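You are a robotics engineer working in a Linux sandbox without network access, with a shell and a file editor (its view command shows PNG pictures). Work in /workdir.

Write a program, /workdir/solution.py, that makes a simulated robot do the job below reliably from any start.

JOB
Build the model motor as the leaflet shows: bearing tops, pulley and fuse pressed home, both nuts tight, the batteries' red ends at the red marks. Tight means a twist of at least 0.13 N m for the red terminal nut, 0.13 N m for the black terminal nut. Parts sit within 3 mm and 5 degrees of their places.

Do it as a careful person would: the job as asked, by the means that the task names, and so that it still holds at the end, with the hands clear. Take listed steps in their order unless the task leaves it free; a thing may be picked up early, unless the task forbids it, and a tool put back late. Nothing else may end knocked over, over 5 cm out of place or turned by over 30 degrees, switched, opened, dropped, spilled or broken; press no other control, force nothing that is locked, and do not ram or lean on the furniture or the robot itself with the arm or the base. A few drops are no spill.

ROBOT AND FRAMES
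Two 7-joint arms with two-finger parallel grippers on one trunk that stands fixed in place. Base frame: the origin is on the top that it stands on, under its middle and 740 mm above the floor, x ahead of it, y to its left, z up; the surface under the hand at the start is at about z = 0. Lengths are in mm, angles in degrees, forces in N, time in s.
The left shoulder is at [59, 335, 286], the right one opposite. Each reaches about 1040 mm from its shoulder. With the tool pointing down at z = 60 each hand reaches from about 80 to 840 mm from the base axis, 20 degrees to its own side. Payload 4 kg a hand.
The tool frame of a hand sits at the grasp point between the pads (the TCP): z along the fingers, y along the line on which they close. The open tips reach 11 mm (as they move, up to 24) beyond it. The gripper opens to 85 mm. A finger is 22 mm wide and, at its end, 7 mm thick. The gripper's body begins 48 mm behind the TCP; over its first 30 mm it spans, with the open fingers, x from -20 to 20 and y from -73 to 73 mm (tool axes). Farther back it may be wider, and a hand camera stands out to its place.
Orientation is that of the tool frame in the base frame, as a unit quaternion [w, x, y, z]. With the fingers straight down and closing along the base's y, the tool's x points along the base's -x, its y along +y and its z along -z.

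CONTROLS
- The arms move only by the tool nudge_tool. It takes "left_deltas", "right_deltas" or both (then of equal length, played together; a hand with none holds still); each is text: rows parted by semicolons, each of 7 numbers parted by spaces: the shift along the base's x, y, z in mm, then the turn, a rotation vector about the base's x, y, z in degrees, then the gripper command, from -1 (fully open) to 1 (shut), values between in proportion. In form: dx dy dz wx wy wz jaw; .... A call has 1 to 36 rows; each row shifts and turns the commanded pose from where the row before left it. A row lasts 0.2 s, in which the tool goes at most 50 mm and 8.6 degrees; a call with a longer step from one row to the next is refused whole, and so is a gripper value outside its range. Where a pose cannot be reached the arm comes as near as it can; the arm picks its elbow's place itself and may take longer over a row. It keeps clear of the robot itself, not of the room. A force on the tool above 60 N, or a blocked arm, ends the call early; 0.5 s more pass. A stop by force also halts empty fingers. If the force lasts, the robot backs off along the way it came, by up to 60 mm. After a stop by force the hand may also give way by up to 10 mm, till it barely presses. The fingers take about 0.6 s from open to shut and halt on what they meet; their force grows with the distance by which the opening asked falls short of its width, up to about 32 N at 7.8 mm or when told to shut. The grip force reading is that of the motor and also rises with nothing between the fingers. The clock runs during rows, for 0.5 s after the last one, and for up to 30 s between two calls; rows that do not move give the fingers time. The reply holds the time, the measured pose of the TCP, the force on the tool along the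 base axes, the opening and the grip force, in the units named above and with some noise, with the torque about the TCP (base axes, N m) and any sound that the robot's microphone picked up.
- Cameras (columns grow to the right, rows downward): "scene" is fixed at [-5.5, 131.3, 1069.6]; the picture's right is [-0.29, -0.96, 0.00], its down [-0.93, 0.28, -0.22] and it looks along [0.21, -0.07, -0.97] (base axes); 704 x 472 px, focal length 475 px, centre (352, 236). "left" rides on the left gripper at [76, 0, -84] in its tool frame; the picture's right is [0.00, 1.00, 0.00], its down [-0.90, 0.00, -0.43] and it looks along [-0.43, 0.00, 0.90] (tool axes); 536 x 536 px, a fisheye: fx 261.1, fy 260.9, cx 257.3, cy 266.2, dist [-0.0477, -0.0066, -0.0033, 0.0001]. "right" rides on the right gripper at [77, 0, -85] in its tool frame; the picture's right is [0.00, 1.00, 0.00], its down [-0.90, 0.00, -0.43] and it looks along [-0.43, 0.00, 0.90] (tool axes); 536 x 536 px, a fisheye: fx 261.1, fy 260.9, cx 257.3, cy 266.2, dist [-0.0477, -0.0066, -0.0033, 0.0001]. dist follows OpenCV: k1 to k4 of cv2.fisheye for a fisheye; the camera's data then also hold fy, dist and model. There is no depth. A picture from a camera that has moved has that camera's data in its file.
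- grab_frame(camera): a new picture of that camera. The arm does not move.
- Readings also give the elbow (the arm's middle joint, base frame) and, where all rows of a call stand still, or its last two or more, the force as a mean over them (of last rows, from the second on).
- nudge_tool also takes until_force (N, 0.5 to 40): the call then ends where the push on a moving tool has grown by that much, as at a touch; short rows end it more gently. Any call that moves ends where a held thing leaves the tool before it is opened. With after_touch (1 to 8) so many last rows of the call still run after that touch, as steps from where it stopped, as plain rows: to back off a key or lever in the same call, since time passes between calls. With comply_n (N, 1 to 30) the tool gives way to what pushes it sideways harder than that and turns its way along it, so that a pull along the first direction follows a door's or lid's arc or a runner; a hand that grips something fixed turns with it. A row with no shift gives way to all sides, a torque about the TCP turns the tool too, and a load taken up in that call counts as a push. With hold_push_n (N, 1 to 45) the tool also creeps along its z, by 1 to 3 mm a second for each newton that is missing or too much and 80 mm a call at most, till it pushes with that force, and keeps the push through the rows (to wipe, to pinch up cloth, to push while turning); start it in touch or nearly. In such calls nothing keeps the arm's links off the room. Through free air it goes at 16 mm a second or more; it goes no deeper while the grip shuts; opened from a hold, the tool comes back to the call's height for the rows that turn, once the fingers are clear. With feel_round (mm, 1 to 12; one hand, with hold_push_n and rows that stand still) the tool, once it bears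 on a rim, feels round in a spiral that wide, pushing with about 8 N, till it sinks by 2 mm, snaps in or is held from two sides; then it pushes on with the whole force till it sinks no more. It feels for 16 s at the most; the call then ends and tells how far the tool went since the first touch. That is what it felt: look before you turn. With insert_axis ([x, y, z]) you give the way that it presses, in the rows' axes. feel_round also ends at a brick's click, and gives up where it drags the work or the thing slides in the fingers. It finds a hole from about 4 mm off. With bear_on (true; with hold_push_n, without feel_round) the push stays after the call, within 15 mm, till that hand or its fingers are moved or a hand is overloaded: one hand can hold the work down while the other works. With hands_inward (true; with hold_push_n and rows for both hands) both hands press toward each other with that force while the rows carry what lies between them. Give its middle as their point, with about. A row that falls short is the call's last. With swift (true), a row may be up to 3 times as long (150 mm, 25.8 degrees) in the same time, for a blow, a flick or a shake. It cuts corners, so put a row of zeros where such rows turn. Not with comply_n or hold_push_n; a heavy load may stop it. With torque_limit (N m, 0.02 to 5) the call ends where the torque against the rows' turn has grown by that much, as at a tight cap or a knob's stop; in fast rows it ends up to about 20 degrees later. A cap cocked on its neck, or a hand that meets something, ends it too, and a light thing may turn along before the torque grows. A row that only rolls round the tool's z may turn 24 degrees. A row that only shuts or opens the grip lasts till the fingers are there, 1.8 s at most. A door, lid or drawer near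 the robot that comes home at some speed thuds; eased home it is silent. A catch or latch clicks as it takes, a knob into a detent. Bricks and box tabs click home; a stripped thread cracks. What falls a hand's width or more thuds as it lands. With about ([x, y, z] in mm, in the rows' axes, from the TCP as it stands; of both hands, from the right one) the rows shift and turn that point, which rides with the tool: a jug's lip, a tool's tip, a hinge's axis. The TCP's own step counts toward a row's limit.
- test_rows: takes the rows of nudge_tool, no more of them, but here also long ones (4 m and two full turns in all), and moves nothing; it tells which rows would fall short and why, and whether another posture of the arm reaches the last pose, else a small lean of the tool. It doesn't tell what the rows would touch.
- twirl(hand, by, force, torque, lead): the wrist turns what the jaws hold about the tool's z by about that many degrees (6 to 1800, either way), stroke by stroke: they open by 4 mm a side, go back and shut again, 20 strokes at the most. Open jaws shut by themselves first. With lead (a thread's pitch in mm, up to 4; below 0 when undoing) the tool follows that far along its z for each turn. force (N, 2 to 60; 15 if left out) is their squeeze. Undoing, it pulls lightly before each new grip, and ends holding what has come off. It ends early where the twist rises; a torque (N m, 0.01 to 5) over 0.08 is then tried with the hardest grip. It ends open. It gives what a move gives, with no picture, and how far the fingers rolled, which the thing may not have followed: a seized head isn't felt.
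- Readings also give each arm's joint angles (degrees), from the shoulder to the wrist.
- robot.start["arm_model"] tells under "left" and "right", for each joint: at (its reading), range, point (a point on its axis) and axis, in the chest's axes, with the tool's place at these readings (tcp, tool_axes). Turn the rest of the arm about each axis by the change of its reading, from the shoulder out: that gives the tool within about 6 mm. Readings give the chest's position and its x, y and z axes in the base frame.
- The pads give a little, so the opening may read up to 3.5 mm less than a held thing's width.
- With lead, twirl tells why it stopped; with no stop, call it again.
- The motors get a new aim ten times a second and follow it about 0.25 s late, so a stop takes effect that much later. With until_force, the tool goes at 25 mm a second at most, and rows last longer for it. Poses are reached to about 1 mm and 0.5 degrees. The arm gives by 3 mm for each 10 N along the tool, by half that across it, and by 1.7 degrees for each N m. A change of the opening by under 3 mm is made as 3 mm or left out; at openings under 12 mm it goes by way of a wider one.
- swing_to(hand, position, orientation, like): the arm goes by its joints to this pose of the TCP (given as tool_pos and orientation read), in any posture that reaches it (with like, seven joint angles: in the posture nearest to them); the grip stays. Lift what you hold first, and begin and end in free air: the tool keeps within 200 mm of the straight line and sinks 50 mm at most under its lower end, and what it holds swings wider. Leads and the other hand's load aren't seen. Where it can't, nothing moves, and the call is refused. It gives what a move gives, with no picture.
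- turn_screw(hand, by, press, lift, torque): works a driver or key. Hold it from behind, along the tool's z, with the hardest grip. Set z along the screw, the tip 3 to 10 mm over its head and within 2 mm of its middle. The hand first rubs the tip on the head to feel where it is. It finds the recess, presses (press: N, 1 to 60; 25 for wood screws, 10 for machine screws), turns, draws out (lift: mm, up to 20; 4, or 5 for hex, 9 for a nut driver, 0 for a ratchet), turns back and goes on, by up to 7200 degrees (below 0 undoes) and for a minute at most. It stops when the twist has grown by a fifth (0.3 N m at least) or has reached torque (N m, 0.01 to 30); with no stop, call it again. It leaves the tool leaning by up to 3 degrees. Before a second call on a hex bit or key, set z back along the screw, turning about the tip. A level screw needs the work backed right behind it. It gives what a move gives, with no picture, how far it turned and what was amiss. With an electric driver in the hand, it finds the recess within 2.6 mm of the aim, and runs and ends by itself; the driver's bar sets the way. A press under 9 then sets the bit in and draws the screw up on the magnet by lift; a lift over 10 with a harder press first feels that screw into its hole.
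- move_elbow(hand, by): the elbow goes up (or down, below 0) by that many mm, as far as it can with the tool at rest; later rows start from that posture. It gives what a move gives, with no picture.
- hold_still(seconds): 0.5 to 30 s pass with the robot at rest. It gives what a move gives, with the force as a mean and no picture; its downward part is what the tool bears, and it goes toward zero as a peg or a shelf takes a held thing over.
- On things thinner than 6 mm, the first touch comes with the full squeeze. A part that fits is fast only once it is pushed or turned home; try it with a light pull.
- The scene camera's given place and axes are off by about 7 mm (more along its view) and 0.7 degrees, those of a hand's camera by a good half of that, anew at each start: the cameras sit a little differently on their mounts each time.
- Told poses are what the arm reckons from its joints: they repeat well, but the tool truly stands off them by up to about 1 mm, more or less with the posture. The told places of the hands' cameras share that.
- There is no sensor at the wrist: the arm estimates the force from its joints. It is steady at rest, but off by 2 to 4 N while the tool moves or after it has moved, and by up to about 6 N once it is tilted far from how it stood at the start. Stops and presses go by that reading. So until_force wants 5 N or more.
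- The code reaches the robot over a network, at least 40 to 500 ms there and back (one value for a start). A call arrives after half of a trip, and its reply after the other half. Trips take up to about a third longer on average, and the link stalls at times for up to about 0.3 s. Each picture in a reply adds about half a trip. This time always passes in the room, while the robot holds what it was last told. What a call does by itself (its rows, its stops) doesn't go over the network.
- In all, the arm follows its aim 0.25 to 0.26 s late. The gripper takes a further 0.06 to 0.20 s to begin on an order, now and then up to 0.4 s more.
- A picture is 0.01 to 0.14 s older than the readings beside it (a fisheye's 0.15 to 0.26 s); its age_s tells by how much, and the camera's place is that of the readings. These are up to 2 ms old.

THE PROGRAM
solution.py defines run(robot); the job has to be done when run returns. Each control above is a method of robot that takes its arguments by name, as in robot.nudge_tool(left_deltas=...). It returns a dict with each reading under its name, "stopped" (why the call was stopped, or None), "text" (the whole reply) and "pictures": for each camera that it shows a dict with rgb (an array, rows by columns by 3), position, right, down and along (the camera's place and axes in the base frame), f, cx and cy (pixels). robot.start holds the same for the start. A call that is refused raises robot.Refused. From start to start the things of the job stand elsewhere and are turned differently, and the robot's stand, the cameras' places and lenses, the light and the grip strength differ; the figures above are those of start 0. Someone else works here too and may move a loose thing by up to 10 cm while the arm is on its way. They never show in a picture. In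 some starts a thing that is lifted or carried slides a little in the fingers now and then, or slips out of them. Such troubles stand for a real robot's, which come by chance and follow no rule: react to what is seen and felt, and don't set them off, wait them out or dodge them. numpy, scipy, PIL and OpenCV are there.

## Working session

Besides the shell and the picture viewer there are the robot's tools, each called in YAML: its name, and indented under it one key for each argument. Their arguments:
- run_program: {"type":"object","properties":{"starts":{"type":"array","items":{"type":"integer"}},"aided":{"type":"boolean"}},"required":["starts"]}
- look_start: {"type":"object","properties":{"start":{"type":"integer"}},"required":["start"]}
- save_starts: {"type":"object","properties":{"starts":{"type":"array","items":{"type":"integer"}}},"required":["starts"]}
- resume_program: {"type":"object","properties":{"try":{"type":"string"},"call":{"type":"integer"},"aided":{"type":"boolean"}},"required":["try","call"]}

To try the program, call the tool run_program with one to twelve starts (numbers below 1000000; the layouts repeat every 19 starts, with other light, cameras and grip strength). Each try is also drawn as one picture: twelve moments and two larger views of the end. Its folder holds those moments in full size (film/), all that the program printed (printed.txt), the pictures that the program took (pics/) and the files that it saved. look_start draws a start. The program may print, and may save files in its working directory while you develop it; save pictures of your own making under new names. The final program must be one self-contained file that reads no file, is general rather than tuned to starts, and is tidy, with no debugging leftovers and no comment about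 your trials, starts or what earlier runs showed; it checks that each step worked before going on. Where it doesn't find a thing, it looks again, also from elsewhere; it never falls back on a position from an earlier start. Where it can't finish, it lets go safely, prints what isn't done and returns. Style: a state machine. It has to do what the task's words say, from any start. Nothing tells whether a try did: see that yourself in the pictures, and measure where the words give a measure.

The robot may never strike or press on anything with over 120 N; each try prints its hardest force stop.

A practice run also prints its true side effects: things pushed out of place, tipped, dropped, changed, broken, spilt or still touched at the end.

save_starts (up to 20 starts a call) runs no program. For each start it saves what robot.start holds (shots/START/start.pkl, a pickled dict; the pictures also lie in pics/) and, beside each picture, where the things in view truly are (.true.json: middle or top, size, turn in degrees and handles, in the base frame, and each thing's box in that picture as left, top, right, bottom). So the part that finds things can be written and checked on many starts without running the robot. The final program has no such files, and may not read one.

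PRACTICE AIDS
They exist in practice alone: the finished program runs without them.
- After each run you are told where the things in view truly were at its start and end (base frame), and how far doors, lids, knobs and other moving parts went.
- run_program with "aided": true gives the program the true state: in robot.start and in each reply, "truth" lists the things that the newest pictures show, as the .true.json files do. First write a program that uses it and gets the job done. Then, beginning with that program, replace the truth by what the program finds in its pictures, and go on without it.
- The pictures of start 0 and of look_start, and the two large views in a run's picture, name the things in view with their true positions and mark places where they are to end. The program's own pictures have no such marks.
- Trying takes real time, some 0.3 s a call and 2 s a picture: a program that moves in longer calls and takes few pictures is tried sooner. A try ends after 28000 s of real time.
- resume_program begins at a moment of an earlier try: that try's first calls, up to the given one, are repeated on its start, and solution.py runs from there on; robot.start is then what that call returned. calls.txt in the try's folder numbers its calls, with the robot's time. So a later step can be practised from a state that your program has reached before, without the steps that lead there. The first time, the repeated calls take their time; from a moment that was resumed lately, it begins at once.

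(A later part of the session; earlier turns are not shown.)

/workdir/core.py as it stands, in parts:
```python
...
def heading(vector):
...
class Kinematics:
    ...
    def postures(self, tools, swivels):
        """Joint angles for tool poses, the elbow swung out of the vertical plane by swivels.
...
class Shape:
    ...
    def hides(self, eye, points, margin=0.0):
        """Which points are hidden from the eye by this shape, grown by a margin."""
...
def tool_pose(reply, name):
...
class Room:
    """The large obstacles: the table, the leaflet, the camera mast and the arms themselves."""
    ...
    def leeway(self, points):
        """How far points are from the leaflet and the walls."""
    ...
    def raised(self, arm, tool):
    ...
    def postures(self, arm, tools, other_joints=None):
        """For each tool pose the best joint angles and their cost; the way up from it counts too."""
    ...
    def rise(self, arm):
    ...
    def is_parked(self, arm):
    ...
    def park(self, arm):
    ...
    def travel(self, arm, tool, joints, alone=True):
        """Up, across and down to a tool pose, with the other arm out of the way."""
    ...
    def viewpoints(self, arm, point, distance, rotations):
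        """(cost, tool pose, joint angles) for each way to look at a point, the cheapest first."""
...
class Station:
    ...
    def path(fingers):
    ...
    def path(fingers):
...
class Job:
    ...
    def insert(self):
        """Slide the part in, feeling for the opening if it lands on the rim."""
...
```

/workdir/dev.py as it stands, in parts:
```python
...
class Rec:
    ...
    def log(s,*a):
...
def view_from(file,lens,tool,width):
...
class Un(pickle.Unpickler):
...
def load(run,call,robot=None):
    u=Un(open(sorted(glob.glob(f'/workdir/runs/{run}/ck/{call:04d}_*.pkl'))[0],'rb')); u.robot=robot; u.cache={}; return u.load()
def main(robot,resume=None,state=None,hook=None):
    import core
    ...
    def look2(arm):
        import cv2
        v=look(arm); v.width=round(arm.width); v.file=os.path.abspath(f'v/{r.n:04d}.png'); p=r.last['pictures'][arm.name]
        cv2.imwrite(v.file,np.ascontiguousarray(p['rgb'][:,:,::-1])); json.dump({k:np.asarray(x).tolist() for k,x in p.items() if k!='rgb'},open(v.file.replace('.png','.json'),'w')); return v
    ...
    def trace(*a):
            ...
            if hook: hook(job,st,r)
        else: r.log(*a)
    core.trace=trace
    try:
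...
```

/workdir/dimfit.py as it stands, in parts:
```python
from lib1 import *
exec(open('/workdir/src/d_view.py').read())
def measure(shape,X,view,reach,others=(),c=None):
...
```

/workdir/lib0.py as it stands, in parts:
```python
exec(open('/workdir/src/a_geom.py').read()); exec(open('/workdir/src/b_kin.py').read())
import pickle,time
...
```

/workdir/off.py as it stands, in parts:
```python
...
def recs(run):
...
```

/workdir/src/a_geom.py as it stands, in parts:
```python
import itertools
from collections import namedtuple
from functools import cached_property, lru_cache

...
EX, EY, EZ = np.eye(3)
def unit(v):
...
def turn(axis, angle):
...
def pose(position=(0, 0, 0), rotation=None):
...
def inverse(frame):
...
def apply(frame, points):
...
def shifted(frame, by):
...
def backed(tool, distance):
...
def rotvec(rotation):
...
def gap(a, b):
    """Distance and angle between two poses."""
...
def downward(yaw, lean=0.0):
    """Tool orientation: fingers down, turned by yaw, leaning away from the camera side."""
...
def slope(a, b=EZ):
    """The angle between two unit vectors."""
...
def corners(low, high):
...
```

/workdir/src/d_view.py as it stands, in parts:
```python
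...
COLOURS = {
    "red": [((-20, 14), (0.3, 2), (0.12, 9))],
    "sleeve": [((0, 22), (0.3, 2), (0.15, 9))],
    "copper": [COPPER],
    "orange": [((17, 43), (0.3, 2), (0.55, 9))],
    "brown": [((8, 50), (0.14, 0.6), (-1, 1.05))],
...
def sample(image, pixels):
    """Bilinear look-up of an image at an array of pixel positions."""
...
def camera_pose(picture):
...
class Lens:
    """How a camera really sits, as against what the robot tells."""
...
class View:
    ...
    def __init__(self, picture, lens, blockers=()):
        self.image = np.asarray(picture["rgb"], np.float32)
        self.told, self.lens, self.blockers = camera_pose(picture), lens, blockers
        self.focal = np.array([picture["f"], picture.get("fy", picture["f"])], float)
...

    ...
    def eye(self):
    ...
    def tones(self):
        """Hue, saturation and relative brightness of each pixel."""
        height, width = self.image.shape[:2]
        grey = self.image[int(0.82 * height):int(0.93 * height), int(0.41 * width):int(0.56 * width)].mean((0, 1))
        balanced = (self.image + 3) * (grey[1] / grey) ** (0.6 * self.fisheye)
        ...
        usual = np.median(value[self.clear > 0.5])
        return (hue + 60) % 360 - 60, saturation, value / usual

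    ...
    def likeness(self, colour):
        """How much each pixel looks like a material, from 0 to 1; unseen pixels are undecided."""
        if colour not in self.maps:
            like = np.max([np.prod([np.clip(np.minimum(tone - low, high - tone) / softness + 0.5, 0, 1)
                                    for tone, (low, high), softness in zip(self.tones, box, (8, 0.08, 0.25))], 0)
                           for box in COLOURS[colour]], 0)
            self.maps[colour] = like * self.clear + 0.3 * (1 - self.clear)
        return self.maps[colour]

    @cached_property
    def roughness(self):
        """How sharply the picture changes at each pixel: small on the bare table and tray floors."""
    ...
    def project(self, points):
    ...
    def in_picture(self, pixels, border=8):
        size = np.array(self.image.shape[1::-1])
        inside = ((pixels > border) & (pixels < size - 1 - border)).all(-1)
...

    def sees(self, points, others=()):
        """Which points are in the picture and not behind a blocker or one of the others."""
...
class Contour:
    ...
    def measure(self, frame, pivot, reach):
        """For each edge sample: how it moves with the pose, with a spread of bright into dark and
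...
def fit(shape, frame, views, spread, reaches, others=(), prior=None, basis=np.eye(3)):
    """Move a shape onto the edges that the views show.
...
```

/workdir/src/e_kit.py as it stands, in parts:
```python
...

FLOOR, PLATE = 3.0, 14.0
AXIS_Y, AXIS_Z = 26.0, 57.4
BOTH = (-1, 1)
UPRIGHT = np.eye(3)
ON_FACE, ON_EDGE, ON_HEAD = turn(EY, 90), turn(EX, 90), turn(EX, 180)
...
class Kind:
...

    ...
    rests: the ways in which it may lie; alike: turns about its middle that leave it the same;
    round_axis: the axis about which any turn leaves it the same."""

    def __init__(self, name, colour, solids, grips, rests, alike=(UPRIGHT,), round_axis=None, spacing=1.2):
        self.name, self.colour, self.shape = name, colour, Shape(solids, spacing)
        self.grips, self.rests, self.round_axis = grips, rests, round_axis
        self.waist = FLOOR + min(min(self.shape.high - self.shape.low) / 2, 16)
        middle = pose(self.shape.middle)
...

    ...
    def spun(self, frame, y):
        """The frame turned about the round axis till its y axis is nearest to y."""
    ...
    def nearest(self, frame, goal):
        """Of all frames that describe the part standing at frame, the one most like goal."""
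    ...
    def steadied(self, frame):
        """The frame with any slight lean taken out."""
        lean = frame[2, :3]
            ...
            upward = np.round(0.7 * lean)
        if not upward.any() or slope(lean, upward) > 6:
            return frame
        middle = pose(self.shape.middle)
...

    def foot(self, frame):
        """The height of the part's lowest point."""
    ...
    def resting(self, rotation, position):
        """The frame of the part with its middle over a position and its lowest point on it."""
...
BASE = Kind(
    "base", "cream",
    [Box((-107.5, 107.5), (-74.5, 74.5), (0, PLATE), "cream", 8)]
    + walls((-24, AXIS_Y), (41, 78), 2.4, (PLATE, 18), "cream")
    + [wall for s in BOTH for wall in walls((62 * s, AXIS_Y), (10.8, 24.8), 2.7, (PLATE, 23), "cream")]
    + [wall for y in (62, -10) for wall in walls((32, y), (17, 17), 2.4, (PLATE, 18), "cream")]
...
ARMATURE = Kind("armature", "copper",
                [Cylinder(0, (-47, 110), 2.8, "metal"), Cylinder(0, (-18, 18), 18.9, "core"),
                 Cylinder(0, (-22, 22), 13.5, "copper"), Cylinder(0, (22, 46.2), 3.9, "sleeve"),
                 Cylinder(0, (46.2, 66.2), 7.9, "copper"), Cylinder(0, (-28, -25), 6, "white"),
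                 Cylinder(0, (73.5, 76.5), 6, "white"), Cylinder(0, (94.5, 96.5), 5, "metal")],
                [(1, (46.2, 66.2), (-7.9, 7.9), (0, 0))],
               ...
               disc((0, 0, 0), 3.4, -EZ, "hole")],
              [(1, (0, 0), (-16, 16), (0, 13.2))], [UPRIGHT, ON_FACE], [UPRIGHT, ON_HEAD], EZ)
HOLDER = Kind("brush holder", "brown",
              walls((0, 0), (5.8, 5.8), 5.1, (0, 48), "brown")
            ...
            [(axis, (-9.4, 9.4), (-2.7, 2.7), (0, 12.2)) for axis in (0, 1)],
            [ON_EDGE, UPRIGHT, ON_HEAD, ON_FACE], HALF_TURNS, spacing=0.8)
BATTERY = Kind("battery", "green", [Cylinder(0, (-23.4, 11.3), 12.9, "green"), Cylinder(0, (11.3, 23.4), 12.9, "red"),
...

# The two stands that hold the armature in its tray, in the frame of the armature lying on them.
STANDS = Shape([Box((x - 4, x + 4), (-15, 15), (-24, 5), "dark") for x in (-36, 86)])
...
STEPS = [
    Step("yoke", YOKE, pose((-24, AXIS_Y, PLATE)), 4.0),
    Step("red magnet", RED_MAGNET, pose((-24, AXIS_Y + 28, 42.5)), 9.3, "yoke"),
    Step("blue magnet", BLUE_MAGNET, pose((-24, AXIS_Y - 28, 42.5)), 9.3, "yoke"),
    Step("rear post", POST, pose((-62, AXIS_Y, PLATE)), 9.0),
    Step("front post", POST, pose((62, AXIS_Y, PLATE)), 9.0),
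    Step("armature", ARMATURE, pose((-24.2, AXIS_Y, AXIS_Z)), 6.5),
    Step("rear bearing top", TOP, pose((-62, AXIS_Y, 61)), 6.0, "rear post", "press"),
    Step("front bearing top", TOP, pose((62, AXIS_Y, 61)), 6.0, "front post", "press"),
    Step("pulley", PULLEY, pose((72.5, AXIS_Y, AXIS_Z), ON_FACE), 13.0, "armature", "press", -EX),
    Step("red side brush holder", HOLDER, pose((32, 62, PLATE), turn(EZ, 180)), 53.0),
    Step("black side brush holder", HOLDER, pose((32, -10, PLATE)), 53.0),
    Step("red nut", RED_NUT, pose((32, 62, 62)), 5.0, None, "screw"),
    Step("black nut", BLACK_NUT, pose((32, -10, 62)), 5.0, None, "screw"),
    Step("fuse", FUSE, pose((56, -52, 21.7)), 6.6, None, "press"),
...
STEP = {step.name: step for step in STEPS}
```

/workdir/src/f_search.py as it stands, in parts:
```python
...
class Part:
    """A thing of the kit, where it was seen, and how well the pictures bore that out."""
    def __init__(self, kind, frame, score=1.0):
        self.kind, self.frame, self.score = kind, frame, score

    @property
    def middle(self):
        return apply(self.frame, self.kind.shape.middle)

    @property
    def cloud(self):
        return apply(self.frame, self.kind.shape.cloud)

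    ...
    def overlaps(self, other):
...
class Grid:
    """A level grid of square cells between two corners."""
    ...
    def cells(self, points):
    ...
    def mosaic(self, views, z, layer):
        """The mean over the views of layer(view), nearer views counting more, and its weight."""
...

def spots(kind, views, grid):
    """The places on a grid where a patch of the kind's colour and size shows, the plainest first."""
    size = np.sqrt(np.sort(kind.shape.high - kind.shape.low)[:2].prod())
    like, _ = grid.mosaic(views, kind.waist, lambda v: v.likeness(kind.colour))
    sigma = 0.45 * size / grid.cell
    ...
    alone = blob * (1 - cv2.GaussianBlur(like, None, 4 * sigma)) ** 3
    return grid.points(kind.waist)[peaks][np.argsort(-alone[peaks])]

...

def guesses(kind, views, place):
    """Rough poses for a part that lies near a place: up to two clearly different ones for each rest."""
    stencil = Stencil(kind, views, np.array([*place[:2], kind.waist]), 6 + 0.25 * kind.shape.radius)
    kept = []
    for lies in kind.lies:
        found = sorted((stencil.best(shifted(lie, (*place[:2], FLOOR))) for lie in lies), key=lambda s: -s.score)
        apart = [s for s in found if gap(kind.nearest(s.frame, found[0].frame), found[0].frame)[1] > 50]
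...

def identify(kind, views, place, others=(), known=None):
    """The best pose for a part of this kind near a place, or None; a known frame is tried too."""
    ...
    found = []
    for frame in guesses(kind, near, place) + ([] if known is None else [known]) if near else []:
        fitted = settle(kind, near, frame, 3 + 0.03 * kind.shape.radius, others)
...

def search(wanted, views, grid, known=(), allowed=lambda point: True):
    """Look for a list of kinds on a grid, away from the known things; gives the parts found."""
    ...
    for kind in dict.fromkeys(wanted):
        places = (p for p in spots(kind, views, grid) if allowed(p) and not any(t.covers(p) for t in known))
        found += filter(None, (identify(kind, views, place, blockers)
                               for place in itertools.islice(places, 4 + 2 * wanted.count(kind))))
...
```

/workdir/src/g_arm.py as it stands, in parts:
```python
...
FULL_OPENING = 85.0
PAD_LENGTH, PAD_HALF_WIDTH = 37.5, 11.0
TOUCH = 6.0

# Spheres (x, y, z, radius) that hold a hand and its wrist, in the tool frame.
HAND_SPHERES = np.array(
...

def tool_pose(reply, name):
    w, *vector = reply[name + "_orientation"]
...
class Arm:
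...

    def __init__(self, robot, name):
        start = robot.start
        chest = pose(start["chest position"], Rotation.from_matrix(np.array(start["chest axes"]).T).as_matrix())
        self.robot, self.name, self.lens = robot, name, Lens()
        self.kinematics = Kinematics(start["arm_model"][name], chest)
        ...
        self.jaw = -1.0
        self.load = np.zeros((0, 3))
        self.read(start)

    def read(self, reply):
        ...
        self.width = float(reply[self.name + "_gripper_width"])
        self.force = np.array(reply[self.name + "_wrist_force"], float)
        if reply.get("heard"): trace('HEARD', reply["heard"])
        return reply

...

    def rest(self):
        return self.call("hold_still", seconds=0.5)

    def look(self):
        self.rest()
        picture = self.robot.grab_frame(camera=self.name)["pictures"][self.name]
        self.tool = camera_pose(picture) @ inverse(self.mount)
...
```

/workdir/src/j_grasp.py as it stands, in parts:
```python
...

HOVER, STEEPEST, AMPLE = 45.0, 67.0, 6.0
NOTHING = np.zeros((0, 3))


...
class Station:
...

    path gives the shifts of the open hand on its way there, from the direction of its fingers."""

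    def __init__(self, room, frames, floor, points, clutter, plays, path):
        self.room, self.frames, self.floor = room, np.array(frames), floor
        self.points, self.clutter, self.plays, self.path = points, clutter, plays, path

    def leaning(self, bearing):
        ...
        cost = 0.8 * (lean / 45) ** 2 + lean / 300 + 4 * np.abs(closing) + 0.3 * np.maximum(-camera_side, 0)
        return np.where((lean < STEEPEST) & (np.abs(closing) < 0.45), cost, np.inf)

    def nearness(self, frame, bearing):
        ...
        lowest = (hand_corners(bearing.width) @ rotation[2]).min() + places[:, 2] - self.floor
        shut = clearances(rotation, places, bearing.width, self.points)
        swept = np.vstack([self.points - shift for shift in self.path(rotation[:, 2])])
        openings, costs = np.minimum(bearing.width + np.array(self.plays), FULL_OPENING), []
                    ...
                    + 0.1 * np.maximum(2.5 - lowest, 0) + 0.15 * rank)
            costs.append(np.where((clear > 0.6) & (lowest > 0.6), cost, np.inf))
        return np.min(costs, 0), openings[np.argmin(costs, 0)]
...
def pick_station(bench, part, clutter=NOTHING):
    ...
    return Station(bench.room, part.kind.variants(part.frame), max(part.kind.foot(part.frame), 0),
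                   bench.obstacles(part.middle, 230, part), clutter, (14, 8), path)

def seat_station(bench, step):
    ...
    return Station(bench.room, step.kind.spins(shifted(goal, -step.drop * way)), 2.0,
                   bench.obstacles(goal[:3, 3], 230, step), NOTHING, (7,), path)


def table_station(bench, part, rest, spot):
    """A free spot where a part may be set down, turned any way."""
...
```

resume_program:
  try: "016_start20"
  call: 500
  aided: true

```text
start 20: the program ran to its end; ended at 1171 s after 13 calls; force stops 0; side effects: none; picture: runs/017_start20/film.png
truly, at the start (base frame, mm): motor base middle [270.0, 41.0, 34.0], turned 167.0 degrees; steel yoke middle [434.0, 219.0, 28.0], turned -90.0 degrees; red magnet middle [305.0, 206.0, 20.0], turned -69.0 degrees; blue magnet middle [389.0, 372.0, 20.0], turned -5.0 degrees; bearing post middle [478.0, 273.0, 31.0], turned 84.0 degrees; bearing post middle [392.0, -223.0, 31.0], turned -109.0 degrees; wound armature middle [443.0, -232.0, 29.0], turned -97.0 degrees; brush holder middle [283.0, -160.0, 29.0], turned -90.0 degrees; brush holder middle [290.0, -329.0, 29.0], turned -18.0 degrees; fat green battery middle [83.0, 217.0, 13.0], turned 107.0 degrees; fat green battery middle [148.0, 254.0, 13.0], turned -8.0 degrees; bearing top middle [339.0, 263.0, 11.0], turned 150.0 degrees; bearing top middle [394.0, -169.0, 11.0], turned -85.0 degrees; orange pulley middle [389.0, -318.0, 12.0], turned 75.0 degrees; red terminal nut middle [310.0, -275.0, 12.0], turned -90.0 degrees; black terminal nut middle [239.0, -246.0, 12.0], turned 160.0 degrees
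truly, at the end (base frame, mm): motor base middle [270.0, 41.0, 34.0], turned 167.0 degrees; steel yoke middle [288.0, 10.0, 37.0], turned -13.0 degrees; red magnet middle [282.0, -17.0, 58.0], turned 167.0 degrees; blue magnet middle [294.0, 38.0, 58.0], turned -13.0 degrees; bearing post middle [204.0, 29.0, 41.0], turned -13.0 degrees; bearing post middle [325.0, 1.0, 41.0], turned -13.0 degrees; wound armature middle [259.0, 17.0, 58.0], turned 161.0 degrees; brush holder middle [228.0, -4.0, 38.0], turned 166.0 degrees; brush holder middle [239.0, 48.0, 38.0], turned -12.0 degrees; fat green battery middle [83.0, 217.0, 13.0], turned 107.0 degrees; fat green battery middle [148.0, 254.0, 13.0], turned -8.0 degrees; bearing top middle [204.0, 29.0, 68.0], turned -12.0 degrees; bearing top middle [325.0, 1.0, 68.0], turned -13.0 degrees; orange pulley middle [188.0, 33.0, 58.0], turned -103.0 degrees; red terminal nut middle [226.0, -13.0, 69.0], turned -129.0 degrees; black terminal nut middle [239.0, -246.0, 12.0], turned 160.0 degrees
```

```bash
cd /workdir; cat runs/017_start20/log.txt; ./py tmp/calls.py 017_start20 501 520 "red term" base| cut -c1-260
```

```text
[500 0s] == go red nut
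501 1110.1 twirl {'hand': 'right', 'by': 1800, 'force': 15, 'torque': 0.17, 'lead': 1.0}
      [224.7, -13.0, 91.9] F [-1.0, 1.0, 0.3] [-1.05, 0.99, 0.33] T [-0.37, -0.2, 0.14] w 28.3 0.1
      None {'fingers rolled': 900.0, 'strokes': 6}
         motor base [270.0, 41.0, 34.0] 167.0 0 [0.0, 67.0]
         red terminal nut [226.0, -12.0, 70.0] -160.0 0 [63.0, 77.0]
502 1147.8 twirl {'hand': 'right', 'by': 1800, 'force': 15, 'torque': 0.17, 'lead': 1.0}
      [225.3, -13.5, 91.6] F [-0.8, 0.8, 0.7] [-0.79, 0.8, 0.75] T [-0.31, -0.1, 0.02] w 28.1 0.0
      the twist at the wrist rose to the torque asked for {'fingers rolled': 297.0, 'strokes': 4}
         motor base [270.0, 41.0, 34.0] 167.0 0 [0.0, 67.0]
         red terminal nut [226.0, -13.0, 69.0] -118.0 0 [62.0, 76.0]
503 1159.2 twirl {'hand': 'right', 'by': 90, 'force': 15, 'torque': 0.17, 'lead': 1.0}
      [225.3, -13.5, 91.6] F [-0.1, -0.3, 1.0] [-0.09, -0.31, 0.98] T [-0.14, -0.08, -0.01] w 28.3 0.1
      the twist at the wrist rose to the torque asked for {'fingers rolled': 1.0, 'strokes': 2}
         motor base [270.0, 41.0, 34.0] 167.0 0 [0.0, 67.0]
         red terminal nut [226.0, -13.0, 69.0] -127.0 0 [62.0, 76.0]
504 1160.5 nudge_tool {'right_deltas': '1x[0.000 0.000 0.000 0.000 0.000 0.000 1.000]'}
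      [225.4, -13.5, 91.6] F [-0.7, -1.1, 3.4] [-0.06, -0.24, 1.16] T [-0.12, -0.19, 0.08] w 18.5 32.8
         motor base [270.0, 41.0, 34.0] 167.0 0 [0.0, 67.0]
         red terminal nut [226.0, -13.0, 69.0] -127.0 0 [62.0, 76.0]
505 1161.7 hold_still {'seconds': 0.5}
         motor base [270.0, 41.0, 34.0] 167.0 0 [0.0, 67.0]
         red terminal nut [226.0, -13.0, 69.0] -127.0 0 [62.0, 76.0]
506 1162.9 nudge_tool {'right_deltas': '5x[0.000 0.000 0.000 0.018 -0.003 -1.000 1.000]', 'torque_limit': 0.25}
      [225.4, -13.5, 91.6] F [0.3, 1.1, 1.6]  T [-0.43, 0.09, -0.07] w 18.5 32.4
      stopped in row 3 (right hand): the torque grew by the amount asked; the commanded pose is now the measured one {}
         motor base [270.0, 41.0, 34.0] 167.0 0 [0.0, 67.0]
         red terminal nut [226.0, -13.0, 69.0] -128.0 0 [62.0, 76.0]
507 1164.1 hold_still {'seconds': 0.5}
         motor base [270.0, 41.0, 34.0] 167.0 0 [0.0, 67.0]
         red terminal nut [226.0, -13.0, 69.0] -128.0 0 [62.0, 76.0]
508 1165.3 nudge_tool {'right_deltas': '5x[0.000 0.000 0.000 0.018 -0.003 -1.000 1.000]', 'torque_limit': 0.25}
      [225.3, -13.4, 91.6] F [-0.7, 0.5, 0.5]  T [-0.24, -0.11, -0.12] w 18.5 33.0
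      stopped in row 3 (right hand): the torque grew by the amount asked; the commanded pose is now the measured one {}
         motor base [270.0, 41.0, 34.0] 167.0 0 [0.0, 67.0]
         red terminal nut [226.0, -13.0, 69.0] -128.0 0 [62.0, 76.0]
509 1166.5 hold_still {'seconds': 0.5}
         motor base [270.0, 41.0, 34.0] 167.0 0 [0.0, 67.0]
         red terminal nut [226.0, -13.0, 69.0] -128.0 0 [62.0, 76.0]
510 1167.7 nudge_tool {'right_deltas': '5x[0.000 0.000 0.000 0.018 -0.003 -1.000 1.000]', 'torque_limit': 0.25}
      [225.4, -13.4, 91.6] F [-0.6, 0.3, 1.1]  T [-0.39, -0.02, 0.0] w 18.5 32.9
      stopped in row 3 (right hand): the torque grew by the amount asked; the commanded pose is now the measured one {}
         motor base [270.0, 41.0, 34.0] 167.0 0 [0.0, 67.0]
         red terminal nut [226.0, -13.0, 69.0] -129.0 0 [62.0, 76.0]
511 1168.9 hold_still {'seconds': 0.5}
         motor base [270.0, 41.0, 34.0] 167.0 0 [0.0, 67.0]
         red terminal nut [226.0, -13.0, 69.0] -129.0 0 [62.0, 76.0]
512 1170.0 nudge_tool {'right_deltas': '1x[0.000 0.000 0.000 0.000 0.000 0.000 0.294]'}
      [225.4, -13.4, 91.5] F [-0.8, 0.6, 0.0] [-0.78, 0.53, 0.05] T [-0.29, -0.18, 0.0] w 30.4 0.1
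         motor base [270.0, 41.0, 34.0] 167.0 0 [0.0, 67.0]
         red terminal nut [226.0, -13.0, 69.0] -129.0 0 [62.0, 76.0]
513 1171.2 hold_still {'seconds': 0.5}
         motor base [270.0, 41.0, 34.0] 167.0 0 [0.0, 67.0]
         red terminal nut [226.0, -13.0, 69.0] -129.0 0 [62.0, 76.0]
```

```bash
cd /workdir; cat > solution.py <<'E'
import sys; sys.path.insert(0,'/workdir')
import dev, core, numpy as np
from core import *
def run(robot):
    f=open('log.txt','w')
    def show(tag,r):
        t={x['name']:x for x in r['truth']}
        tool=tool_pose(r,'right')
        print(tag,round(heading(tool[:3,1]),1),'T',r['right_ft_torque'],'w',r['right_gripper_width'],'nut',t['red terminal nut']['yaw'],'base',t['motor base']['yaw'],r.get('heard'),r['stopped'],file=f,flush=True)
    row=lambda a,j: f'0 0 0 0 0 {a} {j}'
    show('start',robot.hold_still(seconds=1))
    show('shut',robot.nudge_tool(right_deltas=row(0,1)))
    show('rest',robot.hold_still(seconds=1))
    for i in range(6):
        show('undo',robot.nudge_tool(right_deltas=';'.join([row(4,1)]*2+[row(0,1)]*4)))
    for i in range(44):
        show('do',robot.nudge_tool(right_deltas=';'.join([row(-1.5,1)]*2+[row(0,1)]*4)))
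E
```

```text
(no output)
```

resume_program:
  try: "017_start20"
  call: 502
  aided: true

```text
start 20: the program ran to its end; ended at 1249 s after 53 calls; force stops 0; side effects: mt nut red is still touched; picture: runs/018_start20/film.png
truly, at the start (base frame, mm): motor base middle [270.0, 41.0, 34.0], turned 167.0 degrees; steel yoke middle [434.0, 219.0, 28.0], turned -90.0 degrees; red magnet middle [305.0, 206.0, 20.0], turned -69.0 degrees; blue magnet middle [389.0, 372.0, 20.0], turned -5.0 degrees; bearing post middle [478.0, 273.0, 31.0], turned 84.0 degrees; bearing post middle [392.0, -223.0, 31.0], turned -109.0 degrees; wound armature middle [443.0, -232.0, 29.0], turned -97.0 degrees; brush holder middle [283.0, -160.0, 29.0], turned -90.0 degrees; brush holder middle [290.0, -329.0, 29.0], turned -18.0 degrees; fat green battery middle [83.0, 217.0, 13.0], turned 107.0 degrees; fat green battery middle [148.0, 254.0, 13.0], turned -8.0 degrees; bearing top middle [339.0, 263.0, 11.0], turned 150.0 degrees; bearing top middle [394.0, -169.0, 11.0], turned -85.0 degrees; orange pulley middle [389.0, -318.0, 12.0], turned 75.0 degrees; red terminal nut middle [310.0, -275.0, 12.0], turned -90.0 degrees; black terminal nut middle [239.0, -246.0, 12.0], turned 160.0 degrees
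truly, at the end (base frame, mm): motor base middle [270.0, 41.0, 34.0], turned 167.0 degrees; steel yoke middle [288.0, 10.0, 37.0], turned -13.0 degrees; red magnet middle [282.0, -17.0, 58.0], turned 167.0 degrees; blue magnet middle [294.0, 38.0, 58.0], turned -13.0 degrees; bearing post middle [204.0, 29.0, 41.0], turned -13.0 degrees; bearing post middle [325.0, 1.0, 41.0], turned -13.0 degrees; wound armature middle [259.0, 17.0, 58.0], turned 165.0 degrees; brush holder middle [228.0, -4.0, 38.0], turned 166.0 degrees; brush holder middle [239.0, 48.0, 38.0], turned -12.0 degrees; fat green battery middle [83.0, 217.0, 13.0], turned 107.0 degrees; fat green battery middle [148.0, 254.0, 13.0], turned -8.0 degrees; bearing top middle [204.0, 29.0, 68.0], turned -12.0 degrees; bearing top middle [325.0, 1.0, 68.0], turned -13.0 degrees; orange pulley middle [188.0, 33.0, 58.0], turned -103.0 degrees; red terminal nut middle [226.0, -13.0, 69.0], turned -138.0 degrees; black terminal nut middle [239.0, -246.0, 12.0], turned 160.0 degrees
```

```bash
cd /workdir; cat runs/018_start20/log.txt
```

```text
start -129.0 T [-0.31, -0.11, 0.02] w 28.1 nut -118.0 base 167.0 None None
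shut -129.0 T [-0.31, -0.06, -0.02] w 18.7 nut -118.0 base 167.0 None None
rest -129.0 T [-0.33, -0.04, 0.08] w 18.7 nut -118.0 base 167.0 None None
undo -120.7 T [-0.13, -0.29, -0.02] w 18.5 nut -118.0 base 167.0 None None
undo -113.2 T [-0.38, -0.03, 0.03] w 18.5 nut -113.0 base 167.0 None None
undo -104.9 T [-0.18, -0.16, 0.02] w 17.9 nut -105.0 base 167.0 None None
undo -97.1 T [-0.2, -0.11, 0.07] w 17.9 nut -97.0 base 167.0 None None
undo -88.8 T [-0.32, -0.09, 0.06] w 17.9 nut -89.0 base 167.0 None None
undo -80.9 T [-0.29, -0.05, 0.09] w 17.9 nut -81.0 base 167.0 None None
do -83.9 T [-0.27, -0.2, 0.05] w 17.9 nut -84.0 base 167.0 None None
do -86.8 T [-0.17, 0.06, 0.04] w 17.9 nut -87.0 base 167.0 None None
do -89.8 T [-0.07, -0.03, 0.07] w 17.9 nut -90.0 base 167.0 None None
do -92.7 T [-0.27, -0.04, 0.04] w 17.9 nut -93.0 base 167.0 None None
do -95.7 T [-0.3, -0.12, 0.04] w 17.9 nut -96.0 base 167.0 None None
do -98.8 T [-0.26, -0.22, 0.02] w 17.9 nut -99.0 base 167.0 None None
do -101.9 T [-0.45, -0.27, 0.08] w 17.9 nut -102.0 base 167.0 None None
do -104.9 T [-0.36, -0.37, 0.07] w 17.9 nut -105.0 base 167.0 None None
do -107.9 T [-0.27, -0.29, 0.11] w 17.9 nut -108.0 base 167.0 None None
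do -111.0 T [-0.36, -0.3, 0.12] w 18.5 nut -110.0 base 167.0 None None
do -113.9 T [-0.41, -0.09, 0.16] w 18.5 nut -113.0 base 167.0 None None
do -116.8 T [-0.06, 0.0, 0.15] w 18.5 nut -116.0 base 167.0 None None
do -119.5 T [-0.2, -0.15, 0.24] w 18.5 nut -118.0 base 167.0 None None
do -122.8 T [-0.08, -0.19, 0.29] w 18.5 nut -121.0 base 167.0 None None
do -125.6 T [-0.17, 0.02, 0.31] w 18.5 nut -123.0 base 167.0 None None
do -128.6 T [-0.43, -0.07, 0.36] w 18.5 nut -126.0 base 167.0 None None
do -131.6 T [-0.48, -0.12, 0.31] w 18.5 nut -128.0 base 167.0 None None
do -134.7 T [-0.49, 0.12, 0.37] w 18.5 nut -130.0 base 167.0 None None
do -137.6 T [-0.31, 0.03, 0.29] w 18.7 nut -132.0 base 167.0 None None
do -140.6 T [-0.43, 0.15, 0.31] w 18.7 nut -133.0 base 167.0 None None
do -143.6 T [-0.45, -0.01, 0.26] w 18.7 nut -133.0 base 167.0 None None
do -146.8 T [-0.32, 0.04, 0.21] w 19.2 nut -134.0 base 167.0 None None
do -149.7 T [-0.12, -0.06, 0.18] w 19.2 nut -134.0 base 167.0 None None
do -152.7 T [-0.31, 0.0, 0.11] w 19.2 nut -134.0 base 167.0 None None
do -155.6 T [-0.24, 0.18, 0.17] w 19.2 nut -134.0 base 167.0 None None
do -158.8 T [-0.23, 0.22, 0.24] w 19.2 nut -135.0 base 167.0 None None
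do -162.0 T [-0.29, -0.17, 0.07] w 18.7 nut -135.0 base 167.0 None None
do -165.0 T [-0.23, -0.02, 0.11] w 18.7 nut -134.0 base 167.0 None None
do -167.8 T [-0.14, 0.08, 0.23] w 18.5 nut -134.0 base 167.0 None None
do -170.7 T [-0.34, 0.12, 0.21] w 17.9 nut -135.0 base 167.0 None None
do -173.6 T [-0.29, -0.34, 0.35] w 18.5 nut -135.0 base 167.0 None None
do -176.8 T [-0.33, -0.22, 0.3] w 18.7 nut -136.0 base 167.0 None None
do -179.7 T [-0.18, 0.04, 0.4] w 18.7 nut -136.0 base 167.0 None None
do 177.0 T [-0.18, -0.36, 0.21] w 18.7 nut -136.0 base 167.0 None None
do 174.2 T [-0.3, 0.03, 0.14] w 19.2 nut -137.0 base 167.0 None None
do 171.6 T [-0.15, -0.18, 0.16] w 19.2 nut -137.0 base 167.0 None None
do 168.2 T [-0.24, 0.21, 0.03] w 19.2 nut -137.0 base 167.0 None None
do 165.1 T [-0.21, -0.07, 0.08] w 19.2 nut -137.0 base 167.0 None None
do 162.0 T [-0.17, 0.1, 0.11] w 18.7 nut -137.0 base 167.0 None None
do 159.1 T [-0.31, -0.2, 0.03] w 18.7 nut -137.0 base 167.0 None None
do 156.0 T [-0.21, 0.12, -0.24] w 18.7 nut -137.0 base 167.0 None None
do 153.3 T [-0.3, 0.19, -0.05] w 18.5 nut -137.0 base 167.0 None None
do 150.4 T [-0.17, -0.14, -0.05] w 18.5 nut -137.0 base 167.0 None None
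do 147.6 T [-0.21, 0.11, 0.07] w 18.5 nut -138.0 base 167.0 None None
```

```bash
cd /workdir; python - <<'E'
def sub(f,*pairs):
    s=open(f).read()
    for a,b in zip(pairs[::2],pairs[1::2]):
        assert s.count(a)==1,(f,a,s.count(a)); s=s.replace(a,b)
    open(f,'w').write(s)
open('sub.py','w').write('''def sub(f,*pairs):
    f='/workdir/src/'+f+'.py' if '.' not in f else f
    s=open(f).read()
    for a,b in zip(pairs[::2],pairs[1::2]):
        assert s.count(a)==1,(f,a,s.count(a)); s=s.replace(a,b)
    open(f,'w').write(s)
''')
sub('src/a_geom.py','from collections import namedtuple','from collections import Counter, namedtuple',
'from functools import cached_property, lru_cache','from contextlib import suppress\nfrom functools import cached_property, lru_cache')
sub('src/d_view.py',
'''        self.image = np.asarray(picture["rgb"], np.float32)
''','''        self.rgb = np.array(picture["rgb"], np.uint8)
''',
'''    @property
    def camera(self):''','''    @property
    @lru_cache(6)
    def image(self):
        return self.rgb.astype(np.float32)

    @property
    def camera(self):''',
'''        height, width = self.image.shape[:2]
        grey''','''        height, width = self.rgb.shape[:2]
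        grey''',
'''        return (hue + 60) % 360 - 60, saturation, value / usual''','''        return np.array([(hue + 60) % 360 - 60, saturation, value / usual], np.float16)''',
'''        height, width = self.image.shape[:2]
        pixels''','''        height, width = self.rgb.shape[:2]
        pixels''',
'''            like = np.max([np.prod([np.clip(np.minimum(tone - low, high - tone) / softness + 0.5, 0, 1)
                                    for tone, (low, high), softness in zip(self.tones, box, (8, 0.08, 0.25))], 0)
                           for box in COLOURS[colour]], 0)
            self.maps[colour] = like * self.clear + 0.3 * (1 - self.clear)
        return self.maps[colour]

    @cached_property
    def roughness''','''            tones = self.tones.astype(np.float32)
            like = np.max([np.prod([np.clip(np.minimum(tone - low, high - tone) / softness + 0.5, 0, 1)
                                    for tone, (low, high), softness in zip(tones, box, (8, 0.08, 0.25))], 0)
                           for box in COLOURS[colour]], 0)
            self.maps[colour] = np.uint8(255 * (like * self.clear + 0.3 * (1 - self.clear)))
        return self.maps[colour] / np.float32(255)

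    @property
    def roughness''',
'''np.array(self.image.shape[1::-1])''','''np.array(self.rgb.shape[1::-1])''')
sub('src/e_kit.py',
'FLOOR, PLATE = 3.0, 14.0\nAXIS_Y, AXIS_Z = 26.0, 57.4','TABLE, TRAY, PLATE = 0.0, 5.0, 14.0\nFLOOR = (TABLE + TRAY) / 2\nAXIS_Y, AXIS_Z = 26.0, 57.7',
"        self.waist = FLOOR + min(","        self.waist = min(",
"slope(lean, upward) > 6:\n            return frame","slope(lean, upward) > 12:\n            return None",
'''"""The frame with any slight lean taken out."""''','''"""The frame with a slight lean taken out, or None if the part leans far."""''',
"AXIS_Y + 28, 42.5","AXIS_Y + 28, 42.7","AXIS_Y - 28, 42.5","AXIS_Y - 28, 42.7",
"pose((-62, AXIS_Y, PLATE))","pose((-62, AXIS_Y, 14.3))","pose((62, AXIS_Y, PLATE))","pose((62, AXIS_Y, 14.3))",
"(-62, AXIS_Y, 61)","(-62, AXIS_Y, 61.5)","(62, AXIS_Y, 61)","(62, AXIS_Y, 61.5)",
'''"armature", "press", -EX)''','''"armature", "pinch", -EX, 1.5)''',
'''pose((32, 62, 62)), 5.0, None, "screw"''','''pose((32, 62, 62)), 5.0, None, "tighten"''',
'''pose((32, -10, 62)), 5.0, None, "screw"''','''pose((32, -10, 62)), 5.0, None, "tighten"''')
sub('src/f_search.py',
'''        self.kind, self.frame, self.score = kind, frame, score
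''','''        self.kind, self.frame, self.score = kind, frame, score
        self.misses, self.bumps = 0, np.zeros((0, 3))
''',
'def spots(kind, views, grid):','def spots(kind, views, grid, floor):',
'grid.mosaic(views, kind.waist,','grid.mosaic(views, floor + kind.waist,',
'return grid.points(kind.waist)[peaks]','return grid.points(floor + kind.waist)[peaks]',
'def guesses(kind, views, place):','def guesses(kind, views, place, floor):',
'np.array([*place[:2], kind.waist])','np.array([*place[:2], floor + kind.waist])',
'(*place[:2], FLOOR)','(*place[:2], floor)',
'def identify(kind, views, place, others=(), known=None):','def identify(kind, views, place, floor, others=(), known=None):',
'guesses(kind, near, place)','guesses(kind, near, place, floor)',
'def search(wanted, views, grid, known=(), allowed=lambda point: True):','def search(wanted, views, grid, known, allowed, floor=FLOOR):',
'spots(kind, views, grid) if','spots(kind, views, grid, floor) if',
'identify(kind, views, place, blockers)','identify(kind, views, place, floor, blockers)',
'''def search(''','''def steady(kind, views, frame, others):
    """The pose in which a part lies squarely on the table or a tray, if the views allow that."""
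    square = kind.steadied(frame)
    if square is None:
        return frame
    fits = [fit(kind.shape, frame, views, (2, 2, 2, 4, 4, 4), (2, 1.5), others)]
    fits[0] = fits[0]._replace(support=0.85 * fits[0].support)
    for floor in (TABLE, TRAY):
        drop = floor - kind.foot(square)
        if abs(drop) < 4:
            fits.append(fit(kind.shape, shifted(square, drop * EZ), views, (2, 2, 0.12, 0.05, 0.05, 4),
                            (4, 3, 2, 1.5), others))
    trace('steady', [(round(f.support, 2), round(kind.foot(f.frame), 1)) for f in fits])
    return max(fits, key=lambda f: f.support).frame


def search(''')
sub('src/g_arm.py',
'def __init__(self, robot, name):','def __init__(self, robot, name, sounds):',
'self.robot, self.name, self.lens = robot, name, Lens()','self.robot, self.name, self.lens, self.sounds = robot, name, Lens(), sounds',
'''        self.force = np.array(reply[self.name + "_wrist_force"], float)
        if reply.get("heard"): trace('HEARD', reply["heard"])
''','''        self.sounds += [sound.strip() for sound in str(reply.get("heard") or "").split(",") if sound]
        trace('read', reply)
''',
'''        self.load = np.zeros((0, 3))
''','''        self.load, self.calibrated = NOTHING, False
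''',
'TOUCH = 6.0\n','TOUCH = 6.0\nNOTHING = np.zeros((0, 3))\n',
'''    def rest(self):
        return self.call("hold_still", seconds=0.5)

    def look(self):
        self.rest()
''','''    def twirl(self, angle):
        """Screw a nut down by an angle; tells how far the fingers rolled and whether it resisted."""
        reply = self.call("twirl", hand=self.name, by=angle, force=15, torque=TIGHT, lead=PITCH)
        trace('twirl', reply.get("fingers rolled"), reply["stopped"], self.tool[:3, 3], self.width)
        self.jaw = 1 - 2 * self.width / FULL_OPENING
        return abs(reply.get("fingers rolled", 0.0)), "torque asked" in str(reply["stopped"])

    def look(self):
        self.call("hold_still", seconds=0.5)
''',
'TOUCH = 6.0\n','TOUCH, PRESS = 6.0, 28.0\nTIGHT, PITCH = 0.19, 1.0\n')
sub('src/j_grasp.py','NOTHING = np.zeros((0, 3))\n','',
'''    path gives the shifts of the open hand on its way there, from the direction of its fingers."""

    def __init__(self, room, frames, floor, points, clutter, plays, path):
        self.room, self.frames, self.floor = room, np.array(frames), floor
''','''    path gives the shifts of the open hand on its way there, from the direction of its fingers;
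    coaxial asks for a tool that stands on the part's upright axis."""

    def __init__(self, room, frames, floor, points, clutter, plays, path, coaxial=False):
        self.room, self.frames, self.floor, self.coaxial = room, np.array(frames), floor, coaxial
''',
'np.where((lean < STEEPEST) &','np.where((lean < (3 if self.coaxial else STEEPEST)) &',
'''        shut = clearances(rotation, places, bearing.width, self.points)
''','''        usable = (lowest > 0.6) & ((np.hypot(*bearing.places[:, :2].T) < 0.5) | (not self.coaxial))
        shut = clearances(rotation, places, bearing.width, self.points)
''',
'(clear > 0.6) & (lowest > 0.6)','usable & (clear > 0.6)',
'''bench.obstacles(part.middle, 230, part), clutter, (14, 8), path)''','''bench.obstacles(part.middle, 230, part), np.vstack([clutter, part.bumps]), (14, 8), path)''',
'''NOTHING, (7,), path)''','''NOTHING, (7,), path, step.finish == "tighten")''')
s=open('src/j_grasp.py').read()
s=s[:s.index('def table_station')]+'''def table_station(bench, part, frames):
    """A free spot where a part may be set down in one of the given frames."""
    def path(fingers):
        return [0 * EZ, -HOVER * fingers]
    spot = apply(frames[0], part.kind.shape.middle)
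    return Station(bench.room, frames, 0.5, bench.obstacles(spot, 230, part), NOTHING, (10,), path)


def lying(kind, rest, spot):
    """The frames of a part that rests on a spot, turned any way."""
    return [kind.resting(turn(EZ, yaw) @ rest, spot) for yaw in range(0, 360, 15)]


def plan_stage(bench, part, source, seat, limit):
    """A station where a part is best set down to be taken again for its seat, or None.

    It is worth it only if the two carries together cost less than the limit."""
    kind, arms, best = part.kind, bench.room.arms, None
    square = kind.steadied(part.frame)
    rests = kind.stands + ([] if square is None else [square[:3, :3]])
    rests = [r for i, r in enumerate(rests)
             if all(gap(kind.nearest(f, pose(rotation=q)), pose(rotation=q))[1] > 20
                    for q in rests[:i] for f in lying(kind, r, (0, 0, 0)))]
    for rest, spot in itertools.product(rests, bench.free_spots(part)):
        frames = lying(kind, rest, spot)
        for _ in range(2):
            second = plan_carry(kind, table_station(bench, part, frames), seat, arms, limit - REGRASP - 0.5)
            if second is None:
                break
            near = [gap(kind.nearest(f, second.pick.frame), second.pick.frame)[1] < 20 for f in frames]
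            stage = table_station(bench, part, list(itertools.compress(frames, near)))
            first = plan_carry(kind, source, stage, arms, 2 * (limit - REGRASP - second.cost))
            trace('stage', np.round(rest[2]), spot, round(second.cost, 2), first and round(first.cost, 2))
            if first is not None:
                best, limit = stage, second.cost + REGRASP + first.cost / 2 - 0.2
            frames = [f for f, used in zip(frames, near) if not used]
            if first is not None or not frames:
                break
    return best
'''
s=s.replace("HOVER, STEEPEST, AMPLE = 45.0, 67.0, 6.0","HOVER, STEEPEST, AMPLE, REGRASP = 45.0, 67.0, 6.0, 0.8")
open('src/j_grasp.py','w').write(s)
sub('src/e_kit.py',
'''    round_axis: the axis about which any turn leaves it the same."""

    def __init__(self, name, colour, solids, grips, rests, alike=(UPRIGHT,), round_axis=None, spacing=1.2):
''','''    round_axis: the axis about which any turn leaves it the same; stands: the rests in which it
    may be set down to be taken from above."""

    def __init__(self, name, colour, solids, grips, rests, alike=(UPRIGHT,), round_axis=None, spacing=1.2,
                 stands=(UPRIGHT,)):
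''',
'self.grips, self.rests, self.round_axis = grips, rests, round_axis','self.grips, self.rests, self.round_axis, self.stands = grips, rests, round_axis, list(stands)',
'[UPRIGHT, ON_FACE], [UPRIGHT, ON_HEAD], EZ)\nHOLDER','[UPRIGHT, ON_FACE], [UPRIGHT, ON_HEAD], EZ,\n              stands=[ON_FACE])\nHOLDER',
'HALF_TURNS, spacing=0.8)','HALF_TURNS, spacing=0.8, stands=[ON_EDGE])')
E
cat > src/i_bench.py <<'E'


# ---------------------------------------------------------------------------
# What is known of the things on the table, and the looks that keep it up to date
# ---------------------------------------------------------------------------

CLUTTER_HEIGHT, SURE, SEATED = 12.0, 0.6, 2.6
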